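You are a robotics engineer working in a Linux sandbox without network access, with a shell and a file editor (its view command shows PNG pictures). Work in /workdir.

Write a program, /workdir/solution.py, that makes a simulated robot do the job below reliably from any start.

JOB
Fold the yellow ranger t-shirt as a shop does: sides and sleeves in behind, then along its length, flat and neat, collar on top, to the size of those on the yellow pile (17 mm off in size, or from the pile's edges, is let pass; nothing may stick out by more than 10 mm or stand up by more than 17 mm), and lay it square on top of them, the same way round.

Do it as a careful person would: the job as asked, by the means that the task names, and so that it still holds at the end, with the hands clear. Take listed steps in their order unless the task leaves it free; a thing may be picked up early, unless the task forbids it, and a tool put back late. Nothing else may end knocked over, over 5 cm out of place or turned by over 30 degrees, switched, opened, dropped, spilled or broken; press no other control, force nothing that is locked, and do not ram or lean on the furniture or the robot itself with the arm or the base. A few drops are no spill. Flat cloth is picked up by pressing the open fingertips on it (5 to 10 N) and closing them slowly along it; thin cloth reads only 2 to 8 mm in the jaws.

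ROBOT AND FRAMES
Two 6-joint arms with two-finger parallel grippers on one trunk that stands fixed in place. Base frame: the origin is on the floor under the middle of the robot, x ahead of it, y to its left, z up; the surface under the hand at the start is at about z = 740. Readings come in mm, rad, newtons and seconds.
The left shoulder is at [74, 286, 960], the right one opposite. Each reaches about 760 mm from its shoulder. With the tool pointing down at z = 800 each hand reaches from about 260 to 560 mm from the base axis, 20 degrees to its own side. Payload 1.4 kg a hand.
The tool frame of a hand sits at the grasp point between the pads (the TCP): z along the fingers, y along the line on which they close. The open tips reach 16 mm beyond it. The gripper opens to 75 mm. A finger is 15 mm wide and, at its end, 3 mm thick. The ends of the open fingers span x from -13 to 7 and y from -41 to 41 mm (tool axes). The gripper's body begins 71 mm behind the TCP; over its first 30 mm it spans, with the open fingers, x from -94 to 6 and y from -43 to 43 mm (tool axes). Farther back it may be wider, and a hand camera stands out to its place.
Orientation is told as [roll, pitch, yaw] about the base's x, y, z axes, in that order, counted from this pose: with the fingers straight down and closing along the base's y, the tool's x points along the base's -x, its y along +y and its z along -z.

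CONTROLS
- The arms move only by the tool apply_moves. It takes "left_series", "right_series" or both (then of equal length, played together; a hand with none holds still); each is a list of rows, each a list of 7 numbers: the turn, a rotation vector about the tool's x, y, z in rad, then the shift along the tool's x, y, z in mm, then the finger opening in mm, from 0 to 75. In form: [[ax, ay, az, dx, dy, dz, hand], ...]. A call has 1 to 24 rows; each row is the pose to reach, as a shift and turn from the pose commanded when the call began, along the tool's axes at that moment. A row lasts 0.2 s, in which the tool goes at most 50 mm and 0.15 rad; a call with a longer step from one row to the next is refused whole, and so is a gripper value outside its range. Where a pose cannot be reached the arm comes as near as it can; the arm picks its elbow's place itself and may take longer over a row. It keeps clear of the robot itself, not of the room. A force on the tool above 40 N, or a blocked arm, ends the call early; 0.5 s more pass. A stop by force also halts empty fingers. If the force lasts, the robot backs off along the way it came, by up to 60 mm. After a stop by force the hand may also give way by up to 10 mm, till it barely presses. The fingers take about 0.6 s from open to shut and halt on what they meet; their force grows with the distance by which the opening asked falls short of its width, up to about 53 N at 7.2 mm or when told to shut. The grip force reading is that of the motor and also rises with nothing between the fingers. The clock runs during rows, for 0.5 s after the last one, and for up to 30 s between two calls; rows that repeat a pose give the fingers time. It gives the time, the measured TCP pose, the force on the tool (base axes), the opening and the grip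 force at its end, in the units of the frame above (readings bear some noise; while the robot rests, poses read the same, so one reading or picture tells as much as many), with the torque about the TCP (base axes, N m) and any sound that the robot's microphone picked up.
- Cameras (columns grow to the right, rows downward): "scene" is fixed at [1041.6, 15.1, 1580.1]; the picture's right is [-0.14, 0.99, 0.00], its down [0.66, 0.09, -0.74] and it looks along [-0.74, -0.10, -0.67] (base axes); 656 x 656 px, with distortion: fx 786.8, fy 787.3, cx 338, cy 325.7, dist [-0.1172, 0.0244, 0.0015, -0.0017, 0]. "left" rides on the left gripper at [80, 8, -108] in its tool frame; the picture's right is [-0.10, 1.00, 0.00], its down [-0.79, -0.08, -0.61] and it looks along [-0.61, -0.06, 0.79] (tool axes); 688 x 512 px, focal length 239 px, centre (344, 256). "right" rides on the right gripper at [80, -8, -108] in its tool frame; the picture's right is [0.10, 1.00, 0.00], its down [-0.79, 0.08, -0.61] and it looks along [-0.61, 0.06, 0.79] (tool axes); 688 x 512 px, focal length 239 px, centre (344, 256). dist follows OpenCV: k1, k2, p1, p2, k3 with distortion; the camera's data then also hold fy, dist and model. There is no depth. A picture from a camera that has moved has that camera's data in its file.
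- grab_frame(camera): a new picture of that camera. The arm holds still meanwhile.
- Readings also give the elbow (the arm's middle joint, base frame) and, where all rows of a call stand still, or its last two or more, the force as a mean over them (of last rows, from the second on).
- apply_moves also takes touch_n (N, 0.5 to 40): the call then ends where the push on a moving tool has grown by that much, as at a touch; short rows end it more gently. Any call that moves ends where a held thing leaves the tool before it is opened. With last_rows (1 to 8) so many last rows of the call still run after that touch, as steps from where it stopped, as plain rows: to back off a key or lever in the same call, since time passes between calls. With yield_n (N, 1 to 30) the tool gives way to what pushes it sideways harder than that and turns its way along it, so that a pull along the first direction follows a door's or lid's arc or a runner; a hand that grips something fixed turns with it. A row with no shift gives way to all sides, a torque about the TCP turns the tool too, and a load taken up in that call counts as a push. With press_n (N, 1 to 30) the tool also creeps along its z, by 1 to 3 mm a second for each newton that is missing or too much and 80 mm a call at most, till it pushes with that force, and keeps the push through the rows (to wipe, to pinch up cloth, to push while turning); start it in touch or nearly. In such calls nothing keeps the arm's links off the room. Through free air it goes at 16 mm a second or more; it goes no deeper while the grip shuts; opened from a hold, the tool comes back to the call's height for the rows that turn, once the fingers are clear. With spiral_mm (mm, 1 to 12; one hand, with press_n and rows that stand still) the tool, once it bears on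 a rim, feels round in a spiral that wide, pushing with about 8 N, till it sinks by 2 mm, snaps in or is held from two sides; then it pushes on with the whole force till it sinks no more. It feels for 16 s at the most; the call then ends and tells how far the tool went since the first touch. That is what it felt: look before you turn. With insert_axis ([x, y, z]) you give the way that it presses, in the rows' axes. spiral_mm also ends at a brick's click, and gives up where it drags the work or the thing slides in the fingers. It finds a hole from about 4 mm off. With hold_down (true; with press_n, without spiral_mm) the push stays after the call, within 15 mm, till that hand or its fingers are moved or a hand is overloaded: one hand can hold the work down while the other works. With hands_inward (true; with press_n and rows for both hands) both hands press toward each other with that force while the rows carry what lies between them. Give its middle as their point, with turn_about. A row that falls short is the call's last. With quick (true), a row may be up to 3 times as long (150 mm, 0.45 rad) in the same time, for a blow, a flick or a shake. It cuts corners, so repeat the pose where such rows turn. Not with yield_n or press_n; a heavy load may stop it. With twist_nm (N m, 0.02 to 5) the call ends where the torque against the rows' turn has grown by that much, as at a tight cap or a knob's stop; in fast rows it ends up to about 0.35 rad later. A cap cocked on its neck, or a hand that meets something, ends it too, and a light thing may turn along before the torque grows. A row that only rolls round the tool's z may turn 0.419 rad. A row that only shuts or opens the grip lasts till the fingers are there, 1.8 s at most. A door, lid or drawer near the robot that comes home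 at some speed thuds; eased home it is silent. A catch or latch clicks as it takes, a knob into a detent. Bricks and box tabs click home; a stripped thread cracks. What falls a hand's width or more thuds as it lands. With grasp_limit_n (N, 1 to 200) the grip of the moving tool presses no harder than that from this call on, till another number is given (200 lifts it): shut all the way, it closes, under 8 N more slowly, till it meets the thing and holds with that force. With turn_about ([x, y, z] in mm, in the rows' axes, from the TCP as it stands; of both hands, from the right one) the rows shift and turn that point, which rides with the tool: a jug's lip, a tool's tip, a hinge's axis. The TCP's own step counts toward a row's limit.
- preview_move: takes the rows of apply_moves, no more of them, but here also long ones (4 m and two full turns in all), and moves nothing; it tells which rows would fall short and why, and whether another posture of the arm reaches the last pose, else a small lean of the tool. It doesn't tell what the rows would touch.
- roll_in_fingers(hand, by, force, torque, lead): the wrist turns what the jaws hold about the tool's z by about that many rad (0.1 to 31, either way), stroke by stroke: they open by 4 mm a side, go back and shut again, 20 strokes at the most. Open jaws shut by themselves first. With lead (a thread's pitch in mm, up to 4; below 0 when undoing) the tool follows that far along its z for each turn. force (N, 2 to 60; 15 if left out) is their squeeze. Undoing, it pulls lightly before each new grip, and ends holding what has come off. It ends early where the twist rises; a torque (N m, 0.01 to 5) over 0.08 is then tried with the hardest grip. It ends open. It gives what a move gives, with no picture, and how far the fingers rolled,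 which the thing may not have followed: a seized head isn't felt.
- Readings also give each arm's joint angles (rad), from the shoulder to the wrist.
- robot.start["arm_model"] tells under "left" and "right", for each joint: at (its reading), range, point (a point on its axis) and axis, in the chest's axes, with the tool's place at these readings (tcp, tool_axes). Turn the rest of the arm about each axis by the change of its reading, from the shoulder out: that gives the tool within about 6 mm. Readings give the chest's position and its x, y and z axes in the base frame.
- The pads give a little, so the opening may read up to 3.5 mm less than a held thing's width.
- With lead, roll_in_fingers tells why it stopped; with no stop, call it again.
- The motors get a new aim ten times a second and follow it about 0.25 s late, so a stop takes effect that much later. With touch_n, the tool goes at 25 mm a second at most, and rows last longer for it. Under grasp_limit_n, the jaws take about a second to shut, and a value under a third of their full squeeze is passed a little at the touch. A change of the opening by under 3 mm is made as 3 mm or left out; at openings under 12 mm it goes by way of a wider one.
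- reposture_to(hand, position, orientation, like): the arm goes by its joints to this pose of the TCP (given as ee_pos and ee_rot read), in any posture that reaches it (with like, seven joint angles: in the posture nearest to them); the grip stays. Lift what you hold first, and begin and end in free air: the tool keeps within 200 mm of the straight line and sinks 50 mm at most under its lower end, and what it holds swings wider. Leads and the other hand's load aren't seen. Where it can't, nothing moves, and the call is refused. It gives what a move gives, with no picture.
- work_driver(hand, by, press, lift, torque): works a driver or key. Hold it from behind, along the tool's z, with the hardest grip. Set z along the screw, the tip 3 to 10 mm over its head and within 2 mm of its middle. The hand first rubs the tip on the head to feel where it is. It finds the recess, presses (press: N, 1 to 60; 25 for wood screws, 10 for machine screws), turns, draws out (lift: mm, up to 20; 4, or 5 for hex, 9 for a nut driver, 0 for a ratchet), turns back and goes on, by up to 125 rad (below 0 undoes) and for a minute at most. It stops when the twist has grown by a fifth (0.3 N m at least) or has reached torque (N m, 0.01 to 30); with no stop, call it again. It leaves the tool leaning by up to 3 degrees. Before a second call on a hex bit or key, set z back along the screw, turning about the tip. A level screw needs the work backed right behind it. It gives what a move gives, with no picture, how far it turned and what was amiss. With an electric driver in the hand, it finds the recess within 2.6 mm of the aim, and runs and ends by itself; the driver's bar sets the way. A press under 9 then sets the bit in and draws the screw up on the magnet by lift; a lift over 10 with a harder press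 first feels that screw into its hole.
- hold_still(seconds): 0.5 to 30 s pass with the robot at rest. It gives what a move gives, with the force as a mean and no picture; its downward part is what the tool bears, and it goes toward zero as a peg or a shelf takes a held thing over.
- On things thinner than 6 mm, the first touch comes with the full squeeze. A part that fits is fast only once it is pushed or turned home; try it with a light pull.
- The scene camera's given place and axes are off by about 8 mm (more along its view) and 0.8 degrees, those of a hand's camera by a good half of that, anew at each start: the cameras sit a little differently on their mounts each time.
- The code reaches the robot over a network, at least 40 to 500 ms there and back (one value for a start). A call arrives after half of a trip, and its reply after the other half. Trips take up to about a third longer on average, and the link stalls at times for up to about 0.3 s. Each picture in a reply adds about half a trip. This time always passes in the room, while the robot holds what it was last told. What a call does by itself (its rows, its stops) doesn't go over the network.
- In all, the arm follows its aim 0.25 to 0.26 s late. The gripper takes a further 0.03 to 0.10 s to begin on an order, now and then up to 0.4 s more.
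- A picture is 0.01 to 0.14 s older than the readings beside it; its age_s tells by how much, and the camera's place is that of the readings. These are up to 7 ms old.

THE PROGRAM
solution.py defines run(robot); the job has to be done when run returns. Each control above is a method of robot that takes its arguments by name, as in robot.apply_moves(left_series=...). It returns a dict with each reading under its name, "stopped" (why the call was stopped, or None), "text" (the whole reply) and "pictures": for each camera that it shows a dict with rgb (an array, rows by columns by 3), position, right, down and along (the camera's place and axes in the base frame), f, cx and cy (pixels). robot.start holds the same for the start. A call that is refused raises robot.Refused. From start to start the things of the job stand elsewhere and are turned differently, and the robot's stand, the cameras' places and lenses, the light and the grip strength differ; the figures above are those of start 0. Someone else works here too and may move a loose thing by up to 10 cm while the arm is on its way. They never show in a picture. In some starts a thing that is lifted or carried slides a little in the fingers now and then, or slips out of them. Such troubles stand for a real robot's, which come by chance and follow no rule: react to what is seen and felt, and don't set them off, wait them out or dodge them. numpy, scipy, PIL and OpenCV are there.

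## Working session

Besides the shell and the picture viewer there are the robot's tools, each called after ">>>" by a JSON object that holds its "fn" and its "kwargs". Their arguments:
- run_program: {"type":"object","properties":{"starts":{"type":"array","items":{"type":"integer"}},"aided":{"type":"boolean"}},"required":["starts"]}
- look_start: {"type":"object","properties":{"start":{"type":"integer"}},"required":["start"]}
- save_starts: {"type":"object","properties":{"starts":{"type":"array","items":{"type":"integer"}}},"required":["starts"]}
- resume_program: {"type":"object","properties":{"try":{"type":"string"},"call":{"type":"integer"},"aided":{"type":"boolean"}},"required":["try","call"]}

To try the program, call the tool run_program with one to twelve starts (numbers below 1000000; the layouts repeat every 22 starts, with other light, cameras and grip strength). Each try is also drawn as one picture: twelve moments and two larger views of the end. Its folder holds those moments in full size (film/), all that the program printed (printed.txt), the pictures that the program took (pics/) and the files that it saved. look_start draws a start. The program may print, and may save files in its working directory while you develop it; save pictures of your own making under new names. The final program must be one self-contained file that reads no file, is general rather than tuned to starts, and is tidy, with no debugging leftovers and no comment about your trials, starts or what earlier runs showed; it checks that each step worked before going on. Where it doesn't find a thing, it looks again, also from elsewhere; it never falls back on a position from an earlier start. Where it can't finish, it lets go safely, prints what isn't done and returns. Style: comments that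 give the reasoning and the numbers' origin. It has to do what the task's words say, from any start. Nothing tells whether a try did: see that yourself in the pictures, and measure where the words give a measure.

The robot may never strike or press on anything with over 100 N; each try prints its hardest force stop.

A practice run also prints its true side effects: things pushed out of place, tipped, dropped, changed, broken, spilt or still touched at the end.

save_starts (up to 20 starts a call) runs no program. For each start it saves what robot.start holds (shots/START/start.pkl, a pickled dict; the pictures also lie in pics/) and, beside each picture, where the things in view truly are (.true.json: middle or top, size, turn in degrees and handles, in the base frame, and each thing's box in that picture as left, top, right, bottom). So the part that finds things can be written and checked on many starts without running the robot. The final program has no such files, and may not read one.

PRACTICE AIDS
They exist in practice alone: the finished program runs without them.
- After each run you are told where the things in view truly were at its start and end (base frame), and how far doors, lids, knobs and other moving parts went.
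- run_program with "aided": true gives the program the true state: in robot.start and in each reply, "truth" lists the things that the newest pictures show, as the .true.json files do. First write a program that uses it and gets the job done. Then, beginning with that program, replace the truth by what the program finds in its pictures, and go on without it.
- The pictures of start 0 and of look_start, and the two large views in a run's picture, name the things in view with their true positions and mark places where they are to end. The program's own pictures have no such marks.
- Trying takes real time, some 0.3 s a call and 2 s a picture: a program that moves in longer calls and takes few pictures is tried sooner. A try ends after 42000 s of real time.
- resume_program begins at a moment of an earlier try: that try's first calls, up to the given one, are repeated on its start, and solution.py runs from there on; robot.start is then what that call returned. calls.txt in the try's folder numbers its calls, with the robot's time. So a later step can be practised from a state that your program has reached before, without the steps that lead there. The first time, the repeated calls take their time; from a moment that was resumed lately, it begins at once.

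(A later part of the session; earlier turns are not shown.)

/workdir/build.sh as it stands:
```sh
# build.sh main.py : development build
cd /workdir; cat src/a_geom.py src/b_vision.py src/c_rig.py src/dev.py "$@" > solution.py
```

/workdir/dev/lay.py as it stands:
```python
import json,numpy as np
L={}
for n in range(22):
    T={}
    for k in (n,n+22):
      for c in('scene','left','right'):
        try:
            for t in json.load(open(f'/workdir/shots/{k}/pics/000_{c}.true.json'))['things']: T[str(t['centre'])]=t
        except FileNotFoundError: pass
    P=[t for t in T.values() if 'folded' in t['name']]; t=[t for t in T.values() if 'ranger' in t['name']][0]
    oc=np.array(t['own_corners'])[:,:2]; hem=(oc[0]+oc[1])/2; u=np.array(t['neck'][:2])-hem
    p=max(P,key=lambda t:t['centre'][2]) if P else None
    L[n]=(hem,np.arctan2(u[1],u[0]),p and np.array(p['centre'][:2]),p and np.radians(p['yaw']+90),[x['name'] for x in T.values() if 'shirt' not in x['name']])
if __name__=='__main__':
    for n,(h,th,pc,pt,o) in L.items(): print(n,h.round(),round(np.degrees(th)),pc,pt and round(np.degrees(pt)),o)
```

```bash
cd /workdir && sed -n 225,372p src/d_job.py
```

```text
                break
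        else:
            raise Failed('the turned shirt is not to be seen')
        self.shirt = shirt
        # A finger may hide part of the crease, so the points nearest to each end are taken.
        self.crease = np.array([-np.median(crease[np.argsort(abs(crease[:, 0] - a))[:45], 1]) for a in (70, 340)])
        self.sleeve_tip = sleeve[sleeve[:, 1] > sleeve[:, 1].max() - 4].mean(0)
        out_of_shape = cKDTree(q).query(SPREAD.points[SPREAD.points[:, 1] > 30])[0].max()
        D.say('after S', shirt, 'seen', seen, 'first', np.round(self.crease), 'tip', self.sleeve_tip.round(), 'OUT', round(out_of_shape))  #dev
        return out_of_shape

    def turn_over(self):
        """Pick the shirt up along one fold line and lay it down on its face: that side ends behind."""
        rig, grips = self.rig, self.approach_shirt()
        side, hem_hand, collar_hand = self.side, self.hem_hand, self.collar_hand
        # The near hand leans out of the way of the other arm.
        k, aside = grips[hem_hand], side * self.shirt.v * rad(35)
        self.pinch_up(hem_hand, k, 46)
        rig.go({hem_hand: [hem_hand.station(hem_hand.key[:2], TABLE + 15, k[3], k[4:] + aside)]})
        k = grips[collar_hand]
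        rig.jump(collar_hand, collar_hand.station(k[:2], TABLE + 60, k[3], k[4:]))
        self.pinch_up(collar_hand, k, 46)
        self.lay_face_down(grips, -side * self.shirt.v, aside)

    def see_it_flat(self):
        """Measure the turned shirt, and lay it again while it is wrinkled."""
        # Flat, its outline is under 20 mm out of shape. Wrinkles do less harm than giving up, so the last limit is wide.
        for tries, limit in enumerate((24, 24, 45)):
            if tries:
                self.lay_again()
            if self.measure_turned() < limit and (abs(self.crease - 92) < 28).all():
                return
        raise Failed('the shirt did not come to lie flat on its face')

    def lay_again(self):
        """Hang the turned shirt up by its crease, so that its wrinkles fall out, and lay it down anew."""
        rig, shirt, back = self.rig, self.shirt, self.side * self.shirt.v
        edges = {hand: shirt.at(a, -self.side * b)
                 for hand, a, b in zip((self.hem_hand, self.collar_hand), (40, 390), self.crease)}

        def stations(inside, heights):
            return {hand: hand.station(edge + inside * back, heights[hand], shirt.angle) for hand, edge in edges.items()}

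        # The crease lies too far out for a level pinch, so two fingertips draw it nearer first.
        rig.bring(stations(20, dict.fromkeys(edges, TABLE + 60)))
        heights = rig.touch_down(stations(20, dict.fromkeys(edges, TABLE + 3)), load=10, opening=13)
        rig.go({hand: [k] for hand, k in stations(125, heights).items()}, speed=120)
        rig.go({hand: [k] for hand, k in stations(115, dict.fromkeys(edges, TABLE + 60)).items()})
        self.shirt = Frame(shirt.origin + 85 * back, shirt.angle)
        grips = {}
        for hand, edge in edges.items():
            edge = edge + 100 * back
            edge = edge - (rig.view(hand).edge_beyond(edge, -back, TABLE + 2, reach=60) or 0) * back
            D.say('edge', hand.name, (edge - edges[hand]) @ back)  #dev
            k = hand.station(edge + 6 * back, TABLE + 1, shirt.angle, back * rad(3), level=True)
            self.pinch_up(hand, k, 38, back)
            grips[hand] = moved(k, 19 * back)
        self.lay_face_down(grips, back, 0)

    def fold_second_side(self):
        """Fold the near side and its sleeve over the back, to the width of the pile's shirts."""
        rig, side, shirt, tip = self.rig, self.side, self.shirt, self.sleeve_tip
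        out = side * shirt.v
        folds = np.clip(FOLDED[1] - self.crease - [5, 2], 80, 110)
        edges = {self.hem_hand: shirt.at(35, side * 166), self.collar_hand: shirt.at(tip[0] - 10, side * (tip[1] - 8))}
        held, yaws = {}, {self.hem_hand: shirt.angle, self.collar_hand: shirt.angle - side * np.pi}
        rig.bring({hand: hand.station(edge - 10 * out, TABLE + 60, yaws[hand]) for hand, edge in edges.items()})
        for hand, edge in edges.items():
            offset = rig.view(hand).edge_beyond(edge, out, TABLE)
            D.say('edge', hand.name, offset)  #dev
            # No more than 30 mm of the edge go into the jaws: so short a piece springs flat again.
            held[hand] = edge + ((offset or 0) - 30) * out
            self.pinch_up(hand, hand.station(held[hand] + 20 * out, TABLE, yaws[hand], level=True), 40, -out, least=1.5)
        ways, up = {}, 0
        up = D.var('UP', up)  #dev
        # Each hand goes over a flattened half circle round the fold, so that the cloth stays slack.
        for (hand, xy), fold, rest, along in zip(held.items(), folds, (4, 9), (0, up)):
            a, b = shirt.local(xy) * [1, side]
            radius = b - fold
            ways[hand] = [hand.station(shirt.at(a + along * s, side * (fold + radius * np.cos(np.pi * s) + 4 * s)),
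                                       TABLE + rest * s + (0.6 * radius + 8) * np.sin(np.pi * s), yaws[hand])
                          for s in np.linspace(0.2, 1, 8)]
        if not rig.carry(ways, speed=120):
            rig.release(rig.hands, out, sweep=22)
            raise Slipped('the side slipped out of the fingers')
        rig.release(rig.hands, -out, sweep=22)

    def swing_round(self):
        """Slide the strip round under two fingertips, till the collar points at the robot."""
        rig, side = self.rig, self.side
        strip = self.measure_strip()
        D.name('B')  #dev
        if VARS.get('STOP') == 'B': raise Failed('stop')  #dev
        # The cloth lags some 10 degrees behind the fingers.
        angle, lag = rad(186) * side, rad(10) * side
        goal = np.array([460, max(38 + 7 * side, self.work_y - 22)])

        def ends(s, heights):
            now = Frame(strip.at(215, 0) * (1 - s) + goal * s, strip.angle + (angle - strip.angle) * s)
            stretch = 4 * min(4 * s, 1)
            collar, hem = self.collar_hand, self.hem_hand
            return {collar: collar.station(now.at(160 + stretch, 0), heights[collar], now.angle - side * np.pi,
                                           (0, -side * rad(15) * s)),
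                    hem: hem.station(now.at(-180 - stretch, 0), heights[hem],
                                     strip.angle - side * np.pi / 2 + (angle - strip.angle) * 0.7 * s)}

        stations = ends(0, {self.collar_hand: TABLE + 6, self.hem_hand: TABLE + 2})
        rig.bring({hand: moved(k, z=60) for hand, k in stations.items()})
        heights = rig.touch_down(stations, load=10, opening=13)
        steps = [ends(s, heights) for s in np.linspace(0.1, 1, 10)]
        rig.go({hand: [step[hand] for step in steps] for hand in rig.hands}, speed=120)
        rig.go({hand: [hand.within_reach(moved(hand.key, z=70))] for hand in rig.hands})
        self.shirt = Frame(goal - 215 * unit(angle - lag), angle - lag)

    def find_hem(self, strip):
        """Where the middle of the hem has been drawn to, in the strip's frame."""
        views = [self.rig.view(hand) for hand in self.rig.hands]
        D.name('halfH')  #dev
        seen = [view.edge_beyond(strip.at(130, 0), -strip.u, TABLE, reach=70) for view in views]
        if seen == [None, None]:
            raise Failed('the hem is not to be seen')
        a = 130 - np.mean([offset for offset in seen if offset is not None])
        # Each hand sees the corner on its own side from nearly straight above.
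        corners = []
        for view in views:
            q = strip.local(view.outline(TABLE + 3)[0]) * [1, -view.hand.side]
            near = (abs(q - [a, 90]) < [18, 50]).all(1)
            corners.append(np.percentile(q[near, 1], 95) if near.sum() > 9 else strip.width / 2)
        D.say('drawn', seen, a, corners)  #dev
        return a, (corners[1] - corners[0]) / 2

    def fold_in_half(self):
        """Take the shoulders and lay them over onto the hem."""
        rig = self.rig
        strip = self.measure_strip()
        D.name('R')  #dev
        ahead = wrap(strip.angle - np.pi)
        spread = {hand: np.clip(abs(strip.side_at(380, -hand.side)), strip.width / 2 - 8, 100) - 16 for hand in rig.hands}

        def station(hand, a, z, level=False, wider=20, tilt=0, aside=0):
            # The hands stand side by side only if they lean apart. In the air they
            # aim wider, as the soft arms give way before the cloth between them is taut.
            return hand.station(strip.at(a, aside - hand.side * (spread[hand] + wider)), z, ahead - hand.side * np.pi / 2,
                                hand.side * strip.v * rad(33) + strip.u * rad(tilt), level)

        def shoulder(hand):
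            # A sleeve's fold may cut across the corner; then the grip moves in toward the collar.
            view = rig.view(hand)
```

```bash
cd /workdir && cat src/a_geom.py src/b_vision.py
```

```text
import re
from itertools import product, takewhile

import cv2
import numpy as np
from scipy import ndimage
from scipy.optimize import least_squares
from scipy.spatial import cKDTree
from scipy.spatial.transform import Rotation
from scipy.stats import theilslopes

# Lengths are mm and angles rad, in the base frame. A place on the shirt is
# (a, b): a from the hem toward the collar, b to the left of the middle line.
# With both sides in, the shirt is a "strip"; folded in half as well, a "packet".

HANDS = ('left', 'right')
SIDE = {'left': 1, 'right': -1}
UP = np.array([0, 0, 1.0])
TABLE = 743.0       # height of the fingertips on one flat shirt on the table
PILE_TOP = 802.0    # three folded shirts of 21 mm on the table
FOLDED = np.array([229.0, 189.0])   # length and width of a shirt on the pile
PRINT_AT = -27.5    # a pile shirt's print, from its middle toward the collar
FOLD_LINE = 100     # b of the first fold: half the folded width, and 5 for the bend
HELD_AT = 147       # a packet is carried this far from its fold, just short of the hem under it

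# Half the outline of the spread shirt, from the middle of the hem round to the
# back of the neck, measured in the hand cameras' pictures.
HALF_SHIRT = np.array([(0, 0), (0, 166.4), (264, 167), (248, 204), (342, 264), (399, 166),
                       (438, 66), (450, 55), (441, 39), (436, 14), (435, 0)], float)
SHIRT = np.vstack([HALF_SHIRT[1:], (HALF_SHIRT[1:-1] * [1, -1])[::-1]])

rad = np.radians


class Failed(Exception):
    """A step did not work and cannot be made good."""


class Slipped(Failed):
    """Cloth left the fingers and has been laid back, so that the step can begin anew."""


# ------------------------------------------------------------------ geometry

def unit(angle):
    return np.array([np.cos(angle), np.sin(angle)])


def perp(u):
    return np.array([-u[1], u[0]])


def bearing(u):
    return np.arctan2(u[1], u[0])


def wrap(angle):
    return (angle + np.pi) % (2 * np.pi) - np.pi


def norm(x):
    return np.linalg.norm(x, axis=-1)


def turn(vector):
    """Rotation matrix of a rotation vector."""
    return cv2.Rodrigues(np.asarray(vector, float))[0]


def turn_vector(matrix):
    return Rotation.from_matrix(matrix).as_rotvec()


class Frame:
    """An origin and a direction in the table's plane."""

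    def __init__(self, origin, angle):
        self.origin, self.angle = np.array(origin, float), float(angle)
        self.u = unit(angle)
        self.v = perp(self.u)

    def at(self, a, b):
        return self.origin + a * self.u + b * self.v

    def local(self, points):
        return (points - self.origin) @ np.array([self.u, self.v]).T

    def world(self, points):
        return self.origin + points @ np.array([self.u, self.v])

    def __repr__(self): return '(%.0f,%.0f %.1f)' % (*self.origin, np.degrees(self.angle))  #dev


def between(start, end, share):
    """The frame part of the way along the circular arc from one frame to another."""
    swing = wrap(end.angle - start.angle)
    chord = Frame((0, 0), (share - 1) * swing / 2).world(end.origin - start.origin)
    length = share * np.sinc(share * swing / 2 / np.pi) / np.sinc(swing / 2 / np.pi)
    return Frame(start.origin + length * chord, start.angle + share * swing)


# ---------------------------------------------------------------- kinematics
# A "station" of a hand is [x, y, z, yaw, lean x, lean y]: the point between the
# fingertips, the hand's turn about the vertical, and the angle and direction in
# which the fingers point away from straight down. Stations interpolate linearly.
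# The link lengths and joint ranges are those of robot.start["arm_model"].

STRAIGHT_DOWN = np.diag([-1.0, 1, -1])
TIPS = np.array([-1.0, 0, 16])          # between the fingertips, in tool axes
WRIST = np.array([-44.1, 0, -166.3])    # where the last two axes meet, in tool axes
BASE = {hand: np.array([60.0, 300 * SIDE[hand]]) for hand in HANDS}   # first axes
BEAM_EDGE = np.array([165.0, 845])      # x and z of the trunk's upper front edge
UPPER_ARM, FOREARM, WRIST_LINK, SHOULDER_OUT, SHOULDER_Z = 264.0, 252.2, 74.0, 20.0, 960.0


def pose_of(k):
    R = turn([k[5], -k[4], 0]) @ turn([0, 0, k[3]]) @ STRAIGHT_DOWN
    return k[:3] - R @ TIPS, R


def station_of(p, R, yaw_near=0.0):
    z = R[:, 2]
    across = max(norm(z[:2]), 1e-9)
    lean = z[:2] / across * np.arctan2(across, -z[2])
    yaw = bearing((turn([lean[1], -lean[0], 0]).T @ R @ STRAIGHT_DOWN)[:, 0])
    return np.r_[p + R @ TIPS, yaw_near + wrap(yaw - yaw_near), lean]


def moved(k, xy=(0, 0), z=0.0):
    return k + np.r_[xy, z, 0, 0, 0]


def posture(hand, p, R):
    """Elbow-up solution: the arm's stretch, its joint angles, their axes and points on these."""
    wrist, z = p + R @ WRIST, R[:, 2]
    azimuth = bearing(wrist[:2] - BASE[hand])
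    out, across = np.r_[unit(azimuth), 0], np.r_[perp(unit(azimuth)), 0]
    link = z - (z @ across) * across
    link /= norm(link)
    shoulder = np.r_[BASE[hand], SHOULDER_Z] + SHOULDER_OUT * out
    pitch_point = wrist - WRIST_LINK * link
    span = pitch_point - shoulder
    stretch = norm(span)
    at_shoulder = np.arccos(np.clip((UPPER_ARM**2 + stretch**2 - FOREARM**2) / (2 * UPPER_ARM * stretch), -1, 1))
    at_elbow = np.arccos(np.clip((UPPER_ARM**2 + FOREARM**2 - stretch**2) / (2 * UPPER_ARM * FOREARM), -1, 1))
    q2 = np.arctan2(span @ out, span[2]) - at_shoulder
    q3 = np.pi - at_elbow + 0.24        # the forearm is cranked by 0.24 rad
    q4 = np.arctan2(link @ out, link[2]) % (2 * np.pi) - q2 - q3
    swing = np.cross(across, link)
    q6 = np.arctan2(np.cross(swing, R[:, 0]) @ z, swing @ R[:, 0])
    elbow = shoulder + UPPER_ARM * (np.sin(q2) * out + np.cos(q2) * UP)
    return (stretch, np.array([azimuth, q2, q3, q4, np.arcsin(z @ across), q6]),
            np.array([UP, across, across, across, swing, z]),
            np.array([shoulder - SHOULDER_OUT * out, shoulder, elbow, pitch_point, wrist, wrist]))


def displaced(p, R, axes, points, error):
    """The tool's pose when the joints stand off their readings by small offsets.

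    The readings are trimmed so that a hand that points straight down in front of its
    shoulder is where it reads: a fixed shift cancels the wrist's offsets there."""
    spin = axes * error[:6, None]
    trim = error[13:16] - error[3:6] @ TRIMMED[3:]
    return p + np.cross(spin, p - points).sum(0) + trim, turn(spin.sum(0)) @ R


def tool_travel(p, R):
    """How the tool of the left arm moves with each joint, in mm a rad."""
    axes, points = posture('left', p, R)[2:]
    return np.cross(axes, p - points)


TRIMMED = tool_travel(np.array([400.0, 300, 780]), STRAIGHT_DOWN)


# -------------------------------------------------------------------- vision

def colour_masks(rgb):
    """The smoothed picture, and where it shows cloth and bare table.

    Yellow cloth and its green print lack blue, which tells them from the grey
    table in any light; orange wood lacks green as well."""
    image = cv2.GaussianBlur(rgb.astype(np.float32), (0, 0), 0.8) + 2
    r, g, b = np.moveaxis(image, 2, 0)
    cloth = (b < 0.62 * g) & (g > 0.66 * r) & (g > 30)
    cloth = cv2.morphologyEx(cloth.astype(np.uint8), cv2.MORPH_OPEN, np.ones((3, 3), np.uint8)) > 0
    bare = (b > 0.7 * g) & (g > 0.75 * np.median(g[cloth] if cloth.any() else g))
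    return image, cloth, bare


def cloth_edges(image, cloth):
    """Sub-pixel points where cloth borders on bare table, and their outward normals."""
    contours, _ = cv2.findContours(cloth.astype(np.uint8), cv2.RETR_EXTERNAL, cv2.CHAIN_APPROX_NONE)
    steps = np.arange(-4, 4.1, 0.5)
    points, normals = [np.zeros((0, 2))], [np.zeros((0, 2))]
    for contour in contours:
        if cv2.contourArea(contour) < 300:
            continue
        line = ndimage.gaussian_filter1d(contour[:, 0].astype(float), 2, axis=0, mode='wrap')
        along = np.roll(line, -2, 0) - np.roll(line, 2, 0)
        out = along[:, ::-1] * [-1, 1] / (norm(along)[:, None] + 1e-9)
        probe = line[:, None] + steps[:, None] * out[:, None]
        g, b = (ndimage.map_coordinates(image[..., c], [probe[..., 1], probe[..., 0]], order=1, mode='nearest')
                for c in (1, 2))
        yellow = g - b
        inner, outer = yellow[:, :3].mean(1), yellow[:, -3:].mean(1)
        # Outside must lie table, not the picture's border or a dark finger.
        good = (((probe > 1) & (probe < np.array(cloth.shape[::-1]) - 2)).all((1, 2))
                & (g[:, -1] > 0.62 * g[:, 0]) & (b[:, -1] > 0.66 * g[:, -1]) & (inner - outer > 12))
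        share = np.clip((yellow - outer[:, None]) / (inner - outer + 1e-6)[:, None], 0, 1)
        points.append((line + (share.sum(1) * 0.5 - 3.8)[:, None] * out)[good])
        normals.append(out[good])
    return np.vstack(points), np.vstack(normals)


class View:
    """One picture of a hand camera, with what is needed to lay it onto a level plane."""

    def __init__(self, hand, picture):
        self.hand = hand
        self.focal, self.centre = picture['f'], np.array([picture['cx'], picture['cy']])
        place, axes = camera_pose(picture)
        R = axes @ hand.mount[1].T
        self.tool = (place - R @ hand.mount[0], R)
        self.joints = posture(hand.name, *self.tool)[2:]
        self.image, self.cloth, self.bare = colour_masks(picture['rgb'])
        self.edge, self.outward = cloth_edges(self.image, self.cloth)

    def camera(self, error=None):
        """Place, axes and focal length of the camera, put right by the hand's errors."""
        e = self.hand.error if error is None else error
        p, R = displaced(*self.tool, *self.joints, e)
        return (p + R @ (self.hand.mount[0] + e[6:9]), R @ self.hand.mount[1] @ turn(e[9:12]),
                self.focal * (1 + e[12]))

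    def on_plane(self, pixels, z, error=None):
        place, axes, focal = self.camera(error)
        rays = np.c_[(pixels - self.centre) / focal, np.ones(len(pixels))] @ axes.T
        return place[:2] + rays[:, :2] * ((z - place[2]) / np.minimum(rays[:, 2], -1e-3))[:, None]

    def pixels(self, xy, z):
        place, axes, focal = self.camera()
        q = (np.concatenate([xy, np.full_like(xy[..., :1], z)], -1) - place) @ axes
        return q[..., :2] / np.maximum(q[..., 2:], 1) * focal + self.centre

    def sample(self, layer, xy, z):
        at = self.pixels(xy, z).astype(np.float32)
        return cv2.remap(layer.astype(np.float32), at[..., 0], at[..., 1], cv2.INTER_LINEAR)

    def outline(self, z):
        """The cloth's edge on the plane z: points, outward normals and a pixel's size in mm."""
        points = self.on_plane(self.edge, z)
        along = self.on_plane(self.edge + self.outward[:, ::-1] * [-1, 1], z) - points
        out = self.on_plane(self.edge + self.outward, z) - points
        normals = along[:, ::-1] * [-1, 1] / (norm(along)[:, None] + 1e-9)
        size = (normals * out).sum(1)
        return points, normals * np.sign(size)[:, None], np.abs(size)

    def edge_beyond(self, xy, outward, z, reach=30):
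        """How far the cloth's edge lies from a point in the direction outward, or None."""
        points, normals, _ = self.outline(z)
        ahead, aside = Frame(xy, bearing(outward)).local(points).T
        near = (abs(ahead) < reach) & (abs(aside) < 7) & (normals @ outward > 0.3)
        return float(np.median(ahead[near])) if near.sum() >= 4 else None

    def cloth_beyond(self, xy, outward, z, reach=40):
        """Like edge_beyond, from the colour alone: coarser, but it also sees into the hand's shadow."""
        line = xy + np.arange(-reach, reach)[:, None] * outward
        return float(self.sample(self.cloth, line[None], z).sum()) - reach

    def print_middle(self, xy, z):
        """The middle of the green print within a folded shirt's reach of a point, or None."""
        grid = xy + 2.0 * np.stack(np.mgrid[-70:71, -70:71], -1)
        green = self.sample(self.cloth & (self.image[..., 1] > 1.1 * self.image[..., 0]), grid, z) > 0.5
        return grid[green].mean(0) if green.sum() > 150 else None

    def fingertips(self):
        """Pixels of the two wide-open fingertips, or None."""
        light = self.image[..., :2].max(2)
        tips = []
        for x, y in np.round(self.tip_pixels(NO_ERROR)).astype(int):
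            patch = light[y - 22:y + 40, x - 25:x + 26]
            dark, bright = np.percentile(patch, [8, 70])
            labels, count = ndimage.label(patch < dark + 0.35 * (bright - dark))
            if bright < 1.4 * dark or not labels[-1].any():
                return None
            rows, columns = np.nonzero(labels == np.bincount(labels[-1][labels[-1] > 0]).argmax())
            if rows.min() == 0:
                return None
            tips.append([x - 25 + columns[rows <= rows.min() + 2].mean(), y - 22 + rows.min()])
        return np.array(tips)

    def tip_pixels(self, error):
        q = (OPEN_TIPS - self.hand.mount[0] - error[6:9]) @ (self.hand.mount[1] @ turn(error[9:12]))
        return q[:, :2] / q[:, 2:] * self.focal * (1 + error[12]) + self.centre


# The corners of the open fingertips that stand highest in the picture, in tool axes.
OPEN_TIPS = np.array([[3.0, -39.3, 16], [3.0, 39.3, 16]])

# Spread of a hand's errors: six joint offsets, the camera's shift and turn on its
# mount, its focal length, and a shift of the whole arm. They follow the stated
# tolerances: degrees in the wrist, millimetres and half a degree for the camera.
ERROR_SPREAD = np.r_[rad([0.8, 0.4, 0.5, 2.7, 1.5, 2.4]), 3, 3, 6, rad([0.3] * 3), 0.01, 2, 4, 2]
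NO_ERROR = np.zeros(len(ERROR_SPREAD))


def camera_pose(picture):
    u, _, vt = np.linalg.svd(np.array([picture['right'], picture['down'], picture['along']]).T)
    return np.array(picture['position'], float), u @ vt


class Template:
    """An outline, clockwise seen from above, as dense points with outward normals."""

    def __init__(self, corners):
        points, normals = [], []
        for a, b in zip(corners, np.roll(corners, -1, 0)):
            count = max(1, int(norm(b - a)))
            points.append(a + ((np.arange(count) + 0.5) / count)[:, None] * (b - a))
            normals.append(np.tile(perp(b - a) / norm(b - a), (count, 1)))
        self.corners, self.points, self.normals = corners, np.vstack(points), np.vstack(normals)
        # Normals count in the match, so that an edge is not taken for the one that faces it.
        self.tree = cKDTree(np.c_[self.points, 15 * self.normals])

    def match(self, frame, points, normals):
        """For edge points: the distance to the outline, and its nearest points and normals."""
        distance, index = self.tree.query(np.c_[frame.local(points), 15 * frame.local(normals + frame.origin)])
        return distance, self.points[index], self.normals[index]

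    def fit(self, frame, points, normals, reach=(60, 40, 25, 15, 12, 12)):
        """Pull the frame onto the edge points; also gives the share of the outline that is seen there."""
        for limit in reach:
            distance, near, facing = self.match(frame, points, normals)
            use = distance < limit
            if use.sum() < 30:
                return frame, 0.0
            q, n = frame.local(points[use]), facing[use]
            gap = ((q - near[use]) * n).sum(1)
            weight = 1 / np.sqrt(1 + (4 * gap / limit)**2)
            lever = (q[:, 0] * n[:, 1] - q[:, 1] * n[:, 0]) / 200
            A = np.c_[n, lever] * weight[:, None]
            da, db, swing = np.linalg.solve(A.T @ A + 0.3 * np.eye(3), A.T @ (gap * weight))
            frame = Frame(frame.at(da, db), frame.angle + swing / 200)
        return frame, float(np.mean(cKDTree(frame.local(points)).query(self.points)[0] < 8))

    def agreement(self, frame, points, normals):
        """The share of the edge points near the outline that lie right on it."""
        distance = self.match(frame, points, normals)[0]
        return float(np.sum(distance < 10) / max(np.sum(distance < 40), 30))

    def search(self, views, z, ignore=()):
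        """The frame in which the outline best covers cloth and is ringed by table; and a score, 1 at best."""
        cell, corner, size = 8.0, np.array([-200.0, -1100]), 93
        grid = corner + cell * np.stack(np.mgrid[:170, :250], -1)
        evidence = np.zeros(grid.shape[:2], np.float32)
        for view in views:
            evidence += view.sample(view.cloth.astype(int) - view.bare, grid, z)
        evidence = np.clip(evidence, -1, 1)
        for polygon in ignore:
            cv2.fillPoly(evidence, [np.round((polygon - corner) / cell)[:, ::-1].astype(np.int32)], 0)
        middle, best = self.points.mean(0), (-1, None)
        for angle in rad(np.arange(-180, 180, 6)):
            inside = np.zeros((size, size), np.float32)
            polygon = Frame((size // 2, size // 2), angle).world((self.corners - middle) / cell)
            cv2.fillPoly(inside, [np.round(polygon[:, ::-1]).astype(np.int32)], 1)
            kernel = 2 * inside - cv2.dilate(inside, np.ones((9, 9), np.uint8))
            score = cv2.filter2D(evidence, -1, kernel, borderType=cv2.BORDER_CONSTANT) / np.abs(kernel).sum()
            i = np.unravel_index(score.argmax(), score.shape)
            if score[i] > best[0]:
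                best = (score[i], Frame(Frame(grid[i], angle).at(*-middle), angle))
        return best[1], float(best[0])


def calibrate(views, shirt):
    """Fit the shirt's frame and both hands' errors to all pictures of the spread shirt.

    The readings are off by degrees, which is centimetres on the table. The shirt is
    a flat target of known outline, and the fingertips show how each camera is mounted."""
    hands = list({view.hand.name: view.hand for view in views}.values())
    tips = [view.fingertips() for view in views]
    for limit in (70, 35, 18, 12):
        matches = []
        for view in views:
            points, normals, size = (x[::3] for x in view.outline(TABLE))
            distance, near, facing = SPREAD.match(shirt, points, normals)
            use = (distance < limit) & (size < 8)
            matches.append((view.edge[::3][use], near[use], facing[use], size[use]))

        def unpack(x):
            return Frame(x[:2], x[2] / 200), {h.name: e * ERROR_SPREAD for h, e in zip(hands, x[3:].reshape(len(hands), -1))}

        def residuals(x):
            frame, errors = unpack(x)
            parts = []
            for view, tip, (pixels, near, facing, size) in zip(views, tips, matches):
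                error = errors[view.hand.name]
                gap = ((frame.local(view.on_plane(pixels, TABLE, error)) - near) * facing).sum(1) / (size + 0.7)
                # Neighbouring edge points share their errors, hence the small weight.
                parts.append(0.4 * gap / (1 + (8 * gap / limit)**2)**0.25)
                if tip is not None:
                    parts.append(np.tanh((view.tip_pixels(error) - tip).ravel() / 15) * 7)
            return np.concatenate(parts + [x[3:]])

        x = np.r_[shirt.origin, shirt.angle * 200, np.concatenate([h.error / ERROR_SPREAD for h in hands])]
        shirt, errors = unpack(least_squares(residuals, x, max_nfev=6).x)
        for hand in hands:
            hand.recalibrate(errors[hand.name])
    return shirt


class Oblong(Frame):
    """A roughly oblong outline. The frame sits in the middle of its rear edge."""

    def __init__(self, points, normals, angle):
        # Four times the normals' direction is the same on all four sides.
        angle += np.angle(np.exp(4j * (np.arctan2(normals[:, 1], normals[:, 0]) - angle)).sum()) / 4
        for _ in range(3):
            frame = Frame((0, 0), angle)
            q, n = frame.local(points), frame.local(normals)
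            sides = [q[n @ facing > 0.8] for facing in ((-1, 0), (1, 0), (0, 1), (0, -1))]
            if min(map(len, sides)) < 15:
                raise Failed('the cloth does not show four edges')
            slopes = [theilslopes(*side[::max(1, len(side) // 60)].T[::-1])[0] for side in sides[2:]]
            angle += np.mean(slopes)
        rear, front, left, right = (np.median(side[:, i // 2]) for i, side in enumerate(sides))
        super().__init__(frame.at(rear, (left + right) / 2), frame.angle)
        self.length, self.width = front - rear, left - right
        self.points, self.normals = self.local(points), n
        self.middle = Frame(self.at(self.length / 2, 0), self.angle)

    def side_at(self, a, side):
        """Where the left (side 1) or the right (side -1) edge runs at a."""
        near = (abs(self.points[:, 0] - a) < 30) & (side * self.normals[:, 1] > 0.7)
        return np.median(self.points[near, 1]) if near.sum() > 4 else side * self.width / 2

    def __repr__(self): return Frame.__repr__(self) + ' %.0f x %.0f' % (self.length, self.width)  #dev


SPREAD = Template(SHIRT)
ON_PILE = Template(np.array([(-1, 1), (1, 1), (1, -1), (-1, -1)]) * FOLDED / 2)
```

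```bash
cd /workdir && bash build.sh src/d_job.py && timeout 550 python3 dev/fake.py 0 7 19 20 2>&1 | tail -40
```

```text
The shirt lies folded on the pile.
-- 0 t 223 ['37. l -0.08 s [601.  30. 782.] [ 5. 28.  2.]']
The shirt lies folded on the pile.
-- 7 t 221 []
The shirt lies folded on the pile.
-- 19 t 223 ['38. r -0.11 s [ 716. -167.  782.] [-5. 40. -3.]']
The shirt lies folded on the pile.
-- 20 t 224 []
```

```bash
cd /workdir && sed -n 368,392p src/d_job.py; cat dev/ed.py; cat dev/sum.sh; ls runs | tail -3; ls runs/$(ls runs | tail -1)
```

```text
                                hand.side * strip.v * rad(33) + strip.u * rad(tilt), level)

        def shoulder(hand):
            # A sleeve's fold may cut across the corner; then the grip moves in toward the collar.
            view = rig.view(hand)
            for spread[hand] in np.linspace(spread[hand], 62, 5):
                a = 425 + view.cloth_beyond(strip.at(425, -hand.side * spread[hand]), strip.u, TABLE + 2)
                if a > 412:
                    break
            D.say('edge', hand.name, a, spread[hand])  #dev
            return np.clip(a, 400, 440)

        held, empty = {}, rig.hands
        rig.bring({hand: station(hand, 425, TABLE + 60) for hand in rig.hands})
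        # One fingertip lands on the shoulder, the other on the table, some 3 mm lower.
        # The hand's true tilt is known to a few degrees only, so further tries vary it.
        for dip, depth in ((4, 32), (8, 34), (1, 38), (6, 42), (3, 48))[rig.slips:]:
            held.update({hand: shoulder(hand) - depth for hand in empty})
            rig.pinch({hand: station(hand, held[hand] + 20, TABLE + 1, level=True, wider=0, tilt=-dip) for hand in empty}, 40, -strip.u)
            empty = [hand for hand in empty if hand.gap < 1.4]
            if not empty:
                break
            rig.play({hand: [(hand.key, 40)] * 2 for hand in empty})
            rig.go({hand: [moved(hand.key, z=30), station(hand, 425, TABLE + 60)] for hand in empty})
        else:
class Ed:
    def __init__(e,p): e.p='/workdir/src/'+p; e.s=open(e.p).read()
    def rep(e,a,b):
        assert e.s.count(a)==1,(e.s.count(a),a); e.s=e.s.replace(a,b)
    def cut(e,a,b,new=''):
        i=e.s.index(a); j=e.s.index(b,i) if b else len(e.s); e.s=e.s[:i]+new+e.s[j:]
    def save(e): open(e.p,'w').write(e.s)
b=$1; for d in /workdir/runs/${b}_start*; do s=${d##*start}; echo -n "$s L$((s%22)): "; grep -h "packet (\|PINCH\|REL\|stopped\|Failed:\|Error\|TRUE [BH] \| side -\?1 \|held" $d/log.txt | grep -v "in row . (.*left the tool\|left the tool" | sed -E 's/^ *[0-9.]+ w *[0-9]+ //; s/^side (-?1).*/s\1/; s/TRUE (.) top ([0-9]+).*/\1\2/; s/PINCH (.).* op [0-9]+ gap /\1/; s/packet \(.* (.*)\)/pk \1/; s/.*(stopped).{11}.*: (.{14}).*/\1 \2/; s/REL/\n  REL/; s/\.([] ])/\1/g; s/  +/ /g; s/\[ /[/g' | awk '/REL/{n++; if(n==2)next} NF' | tr '\n' ';' ; echo; done
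047_start6061
047_start6063
047_start6064
calls.txt
film
film.png
log.txt
pics
pics.pkl
printed.txt
reply.txt
solution.py
state_fold_second_side.pkl
state_put_pile_back.pkl
state_swing_round.pkl
state_turn_over.pkl
```

```bash
cd /workdir && for d in runs/046_start*; do echo -n "${d##*start} "; awk '/STATE lay_on_pile/{f=1} /pile search/{if(!f) last=$0; else if(!g){g=1; print last; print $0}}' $d/log.txt | sed -E 's/.*pile search//' | tr '\n' ' '; awk '/STATE pat_flat/{f=1} f&&/ pile \(/{print; exit}' $d/log.txt | sed -E 's/.* pile \(/(/'; done
```

```text
5742  (400,-308 -174.0) 0.7637838125228882 [ 371.50366748 -310.75305623]  (392,-308 -174.0) 0.7915419936180115 [ 383.65558195 -305.35866983] ('[394,-311,792]', 3.0)
5765  (352,-348 -6.0) 0.7543866038322449 [ 326.95054945 -344.60714286]  (344,-348 -174.0) 0.8268721699714661 [ 339.35       -338.16176471] ('[354,-344,792]', 0.0)
5788  (384,-332 -174.0) 0.7360177040100098 [ 350.61371841 -329.81468111]  (368,-332 -180.0) 0.8306875824928284 [ 360.24460432 -323.82733813] ('[380,-327,792]', 1.0)
5813  (344,-348 -6.0) 0.7187849283218384 [ 311.51860465 -347.89534884]  (336,-348 -180.0) 0.8150913715362549 [ 326.96788991 -350.09174312] ('[341,-346,792]', 1.0)
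5837  (416,-316 -174.0) 0.703125 [ 390.74937343 -319.30827068]  (416,-316 -174.0) 0.77177894115448 [ 375.54848967 -312.09856916] ('[421,-316,792]', 6.0)
5864  (440,-284 -174.0) 0.7029900550842285 [ 410.31111111 -287.27555556]  (432,-284 -180.0) 0.8200101852416992 [ 424.77043673 -295.48488242] ('[442,-285,792]', 4.0)
5887  (448,-300 -174.0) 0.7081801295280457 [ 416.77726218 -300.62180974]  (440,-300 -180.0) 0.7693384885787964 [ 432.58760108 -299.84366577] ('[444,-301,792]', 8.0)
5910  (400,-292 -174.0) 0.769135057926178 [ 370.07258065 -289.32526882]  (392,-292 -174.0) 0.8366869688034058 [ 386.71824818 -287.9620438 ] ('[401,-282,792]', 7.0)
5933  (360,-356 -174.0) 0.7455768585205078 [ 325.89169675 -352.7244284 ]  (352,-348 -174.0) 0.7708389163017273 [ 326.8179669  -341.90070922] ('[352,-348,792]', 6.0)
5959  (496,-260 -174.0) 0.7470440864562988 [ 466.41038319 -267.29295426]  (496,-260 -174.0) 0.7877731323242188 [ 479.67705382 -274.92917847] ('[493,-262,792]', 9.0)
5982  (480,-276 -174.0) 0.7397587895393372 [ 447.78878748 -284.24250326]  (480,-284 -174.0) 0.7902621626853943 [ 472.75160875 -277.38481338] ('[480,-273,792]', 14.0)
6005  (368,-340 -6.0) 0.7298002243041992 [ 339.19700748 -331.40149626]  (368,-332 -6.0) 0.8258455395698547 [ 355.52664188 -338.71375465] ('[363,-333,792]', -8.0)
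```

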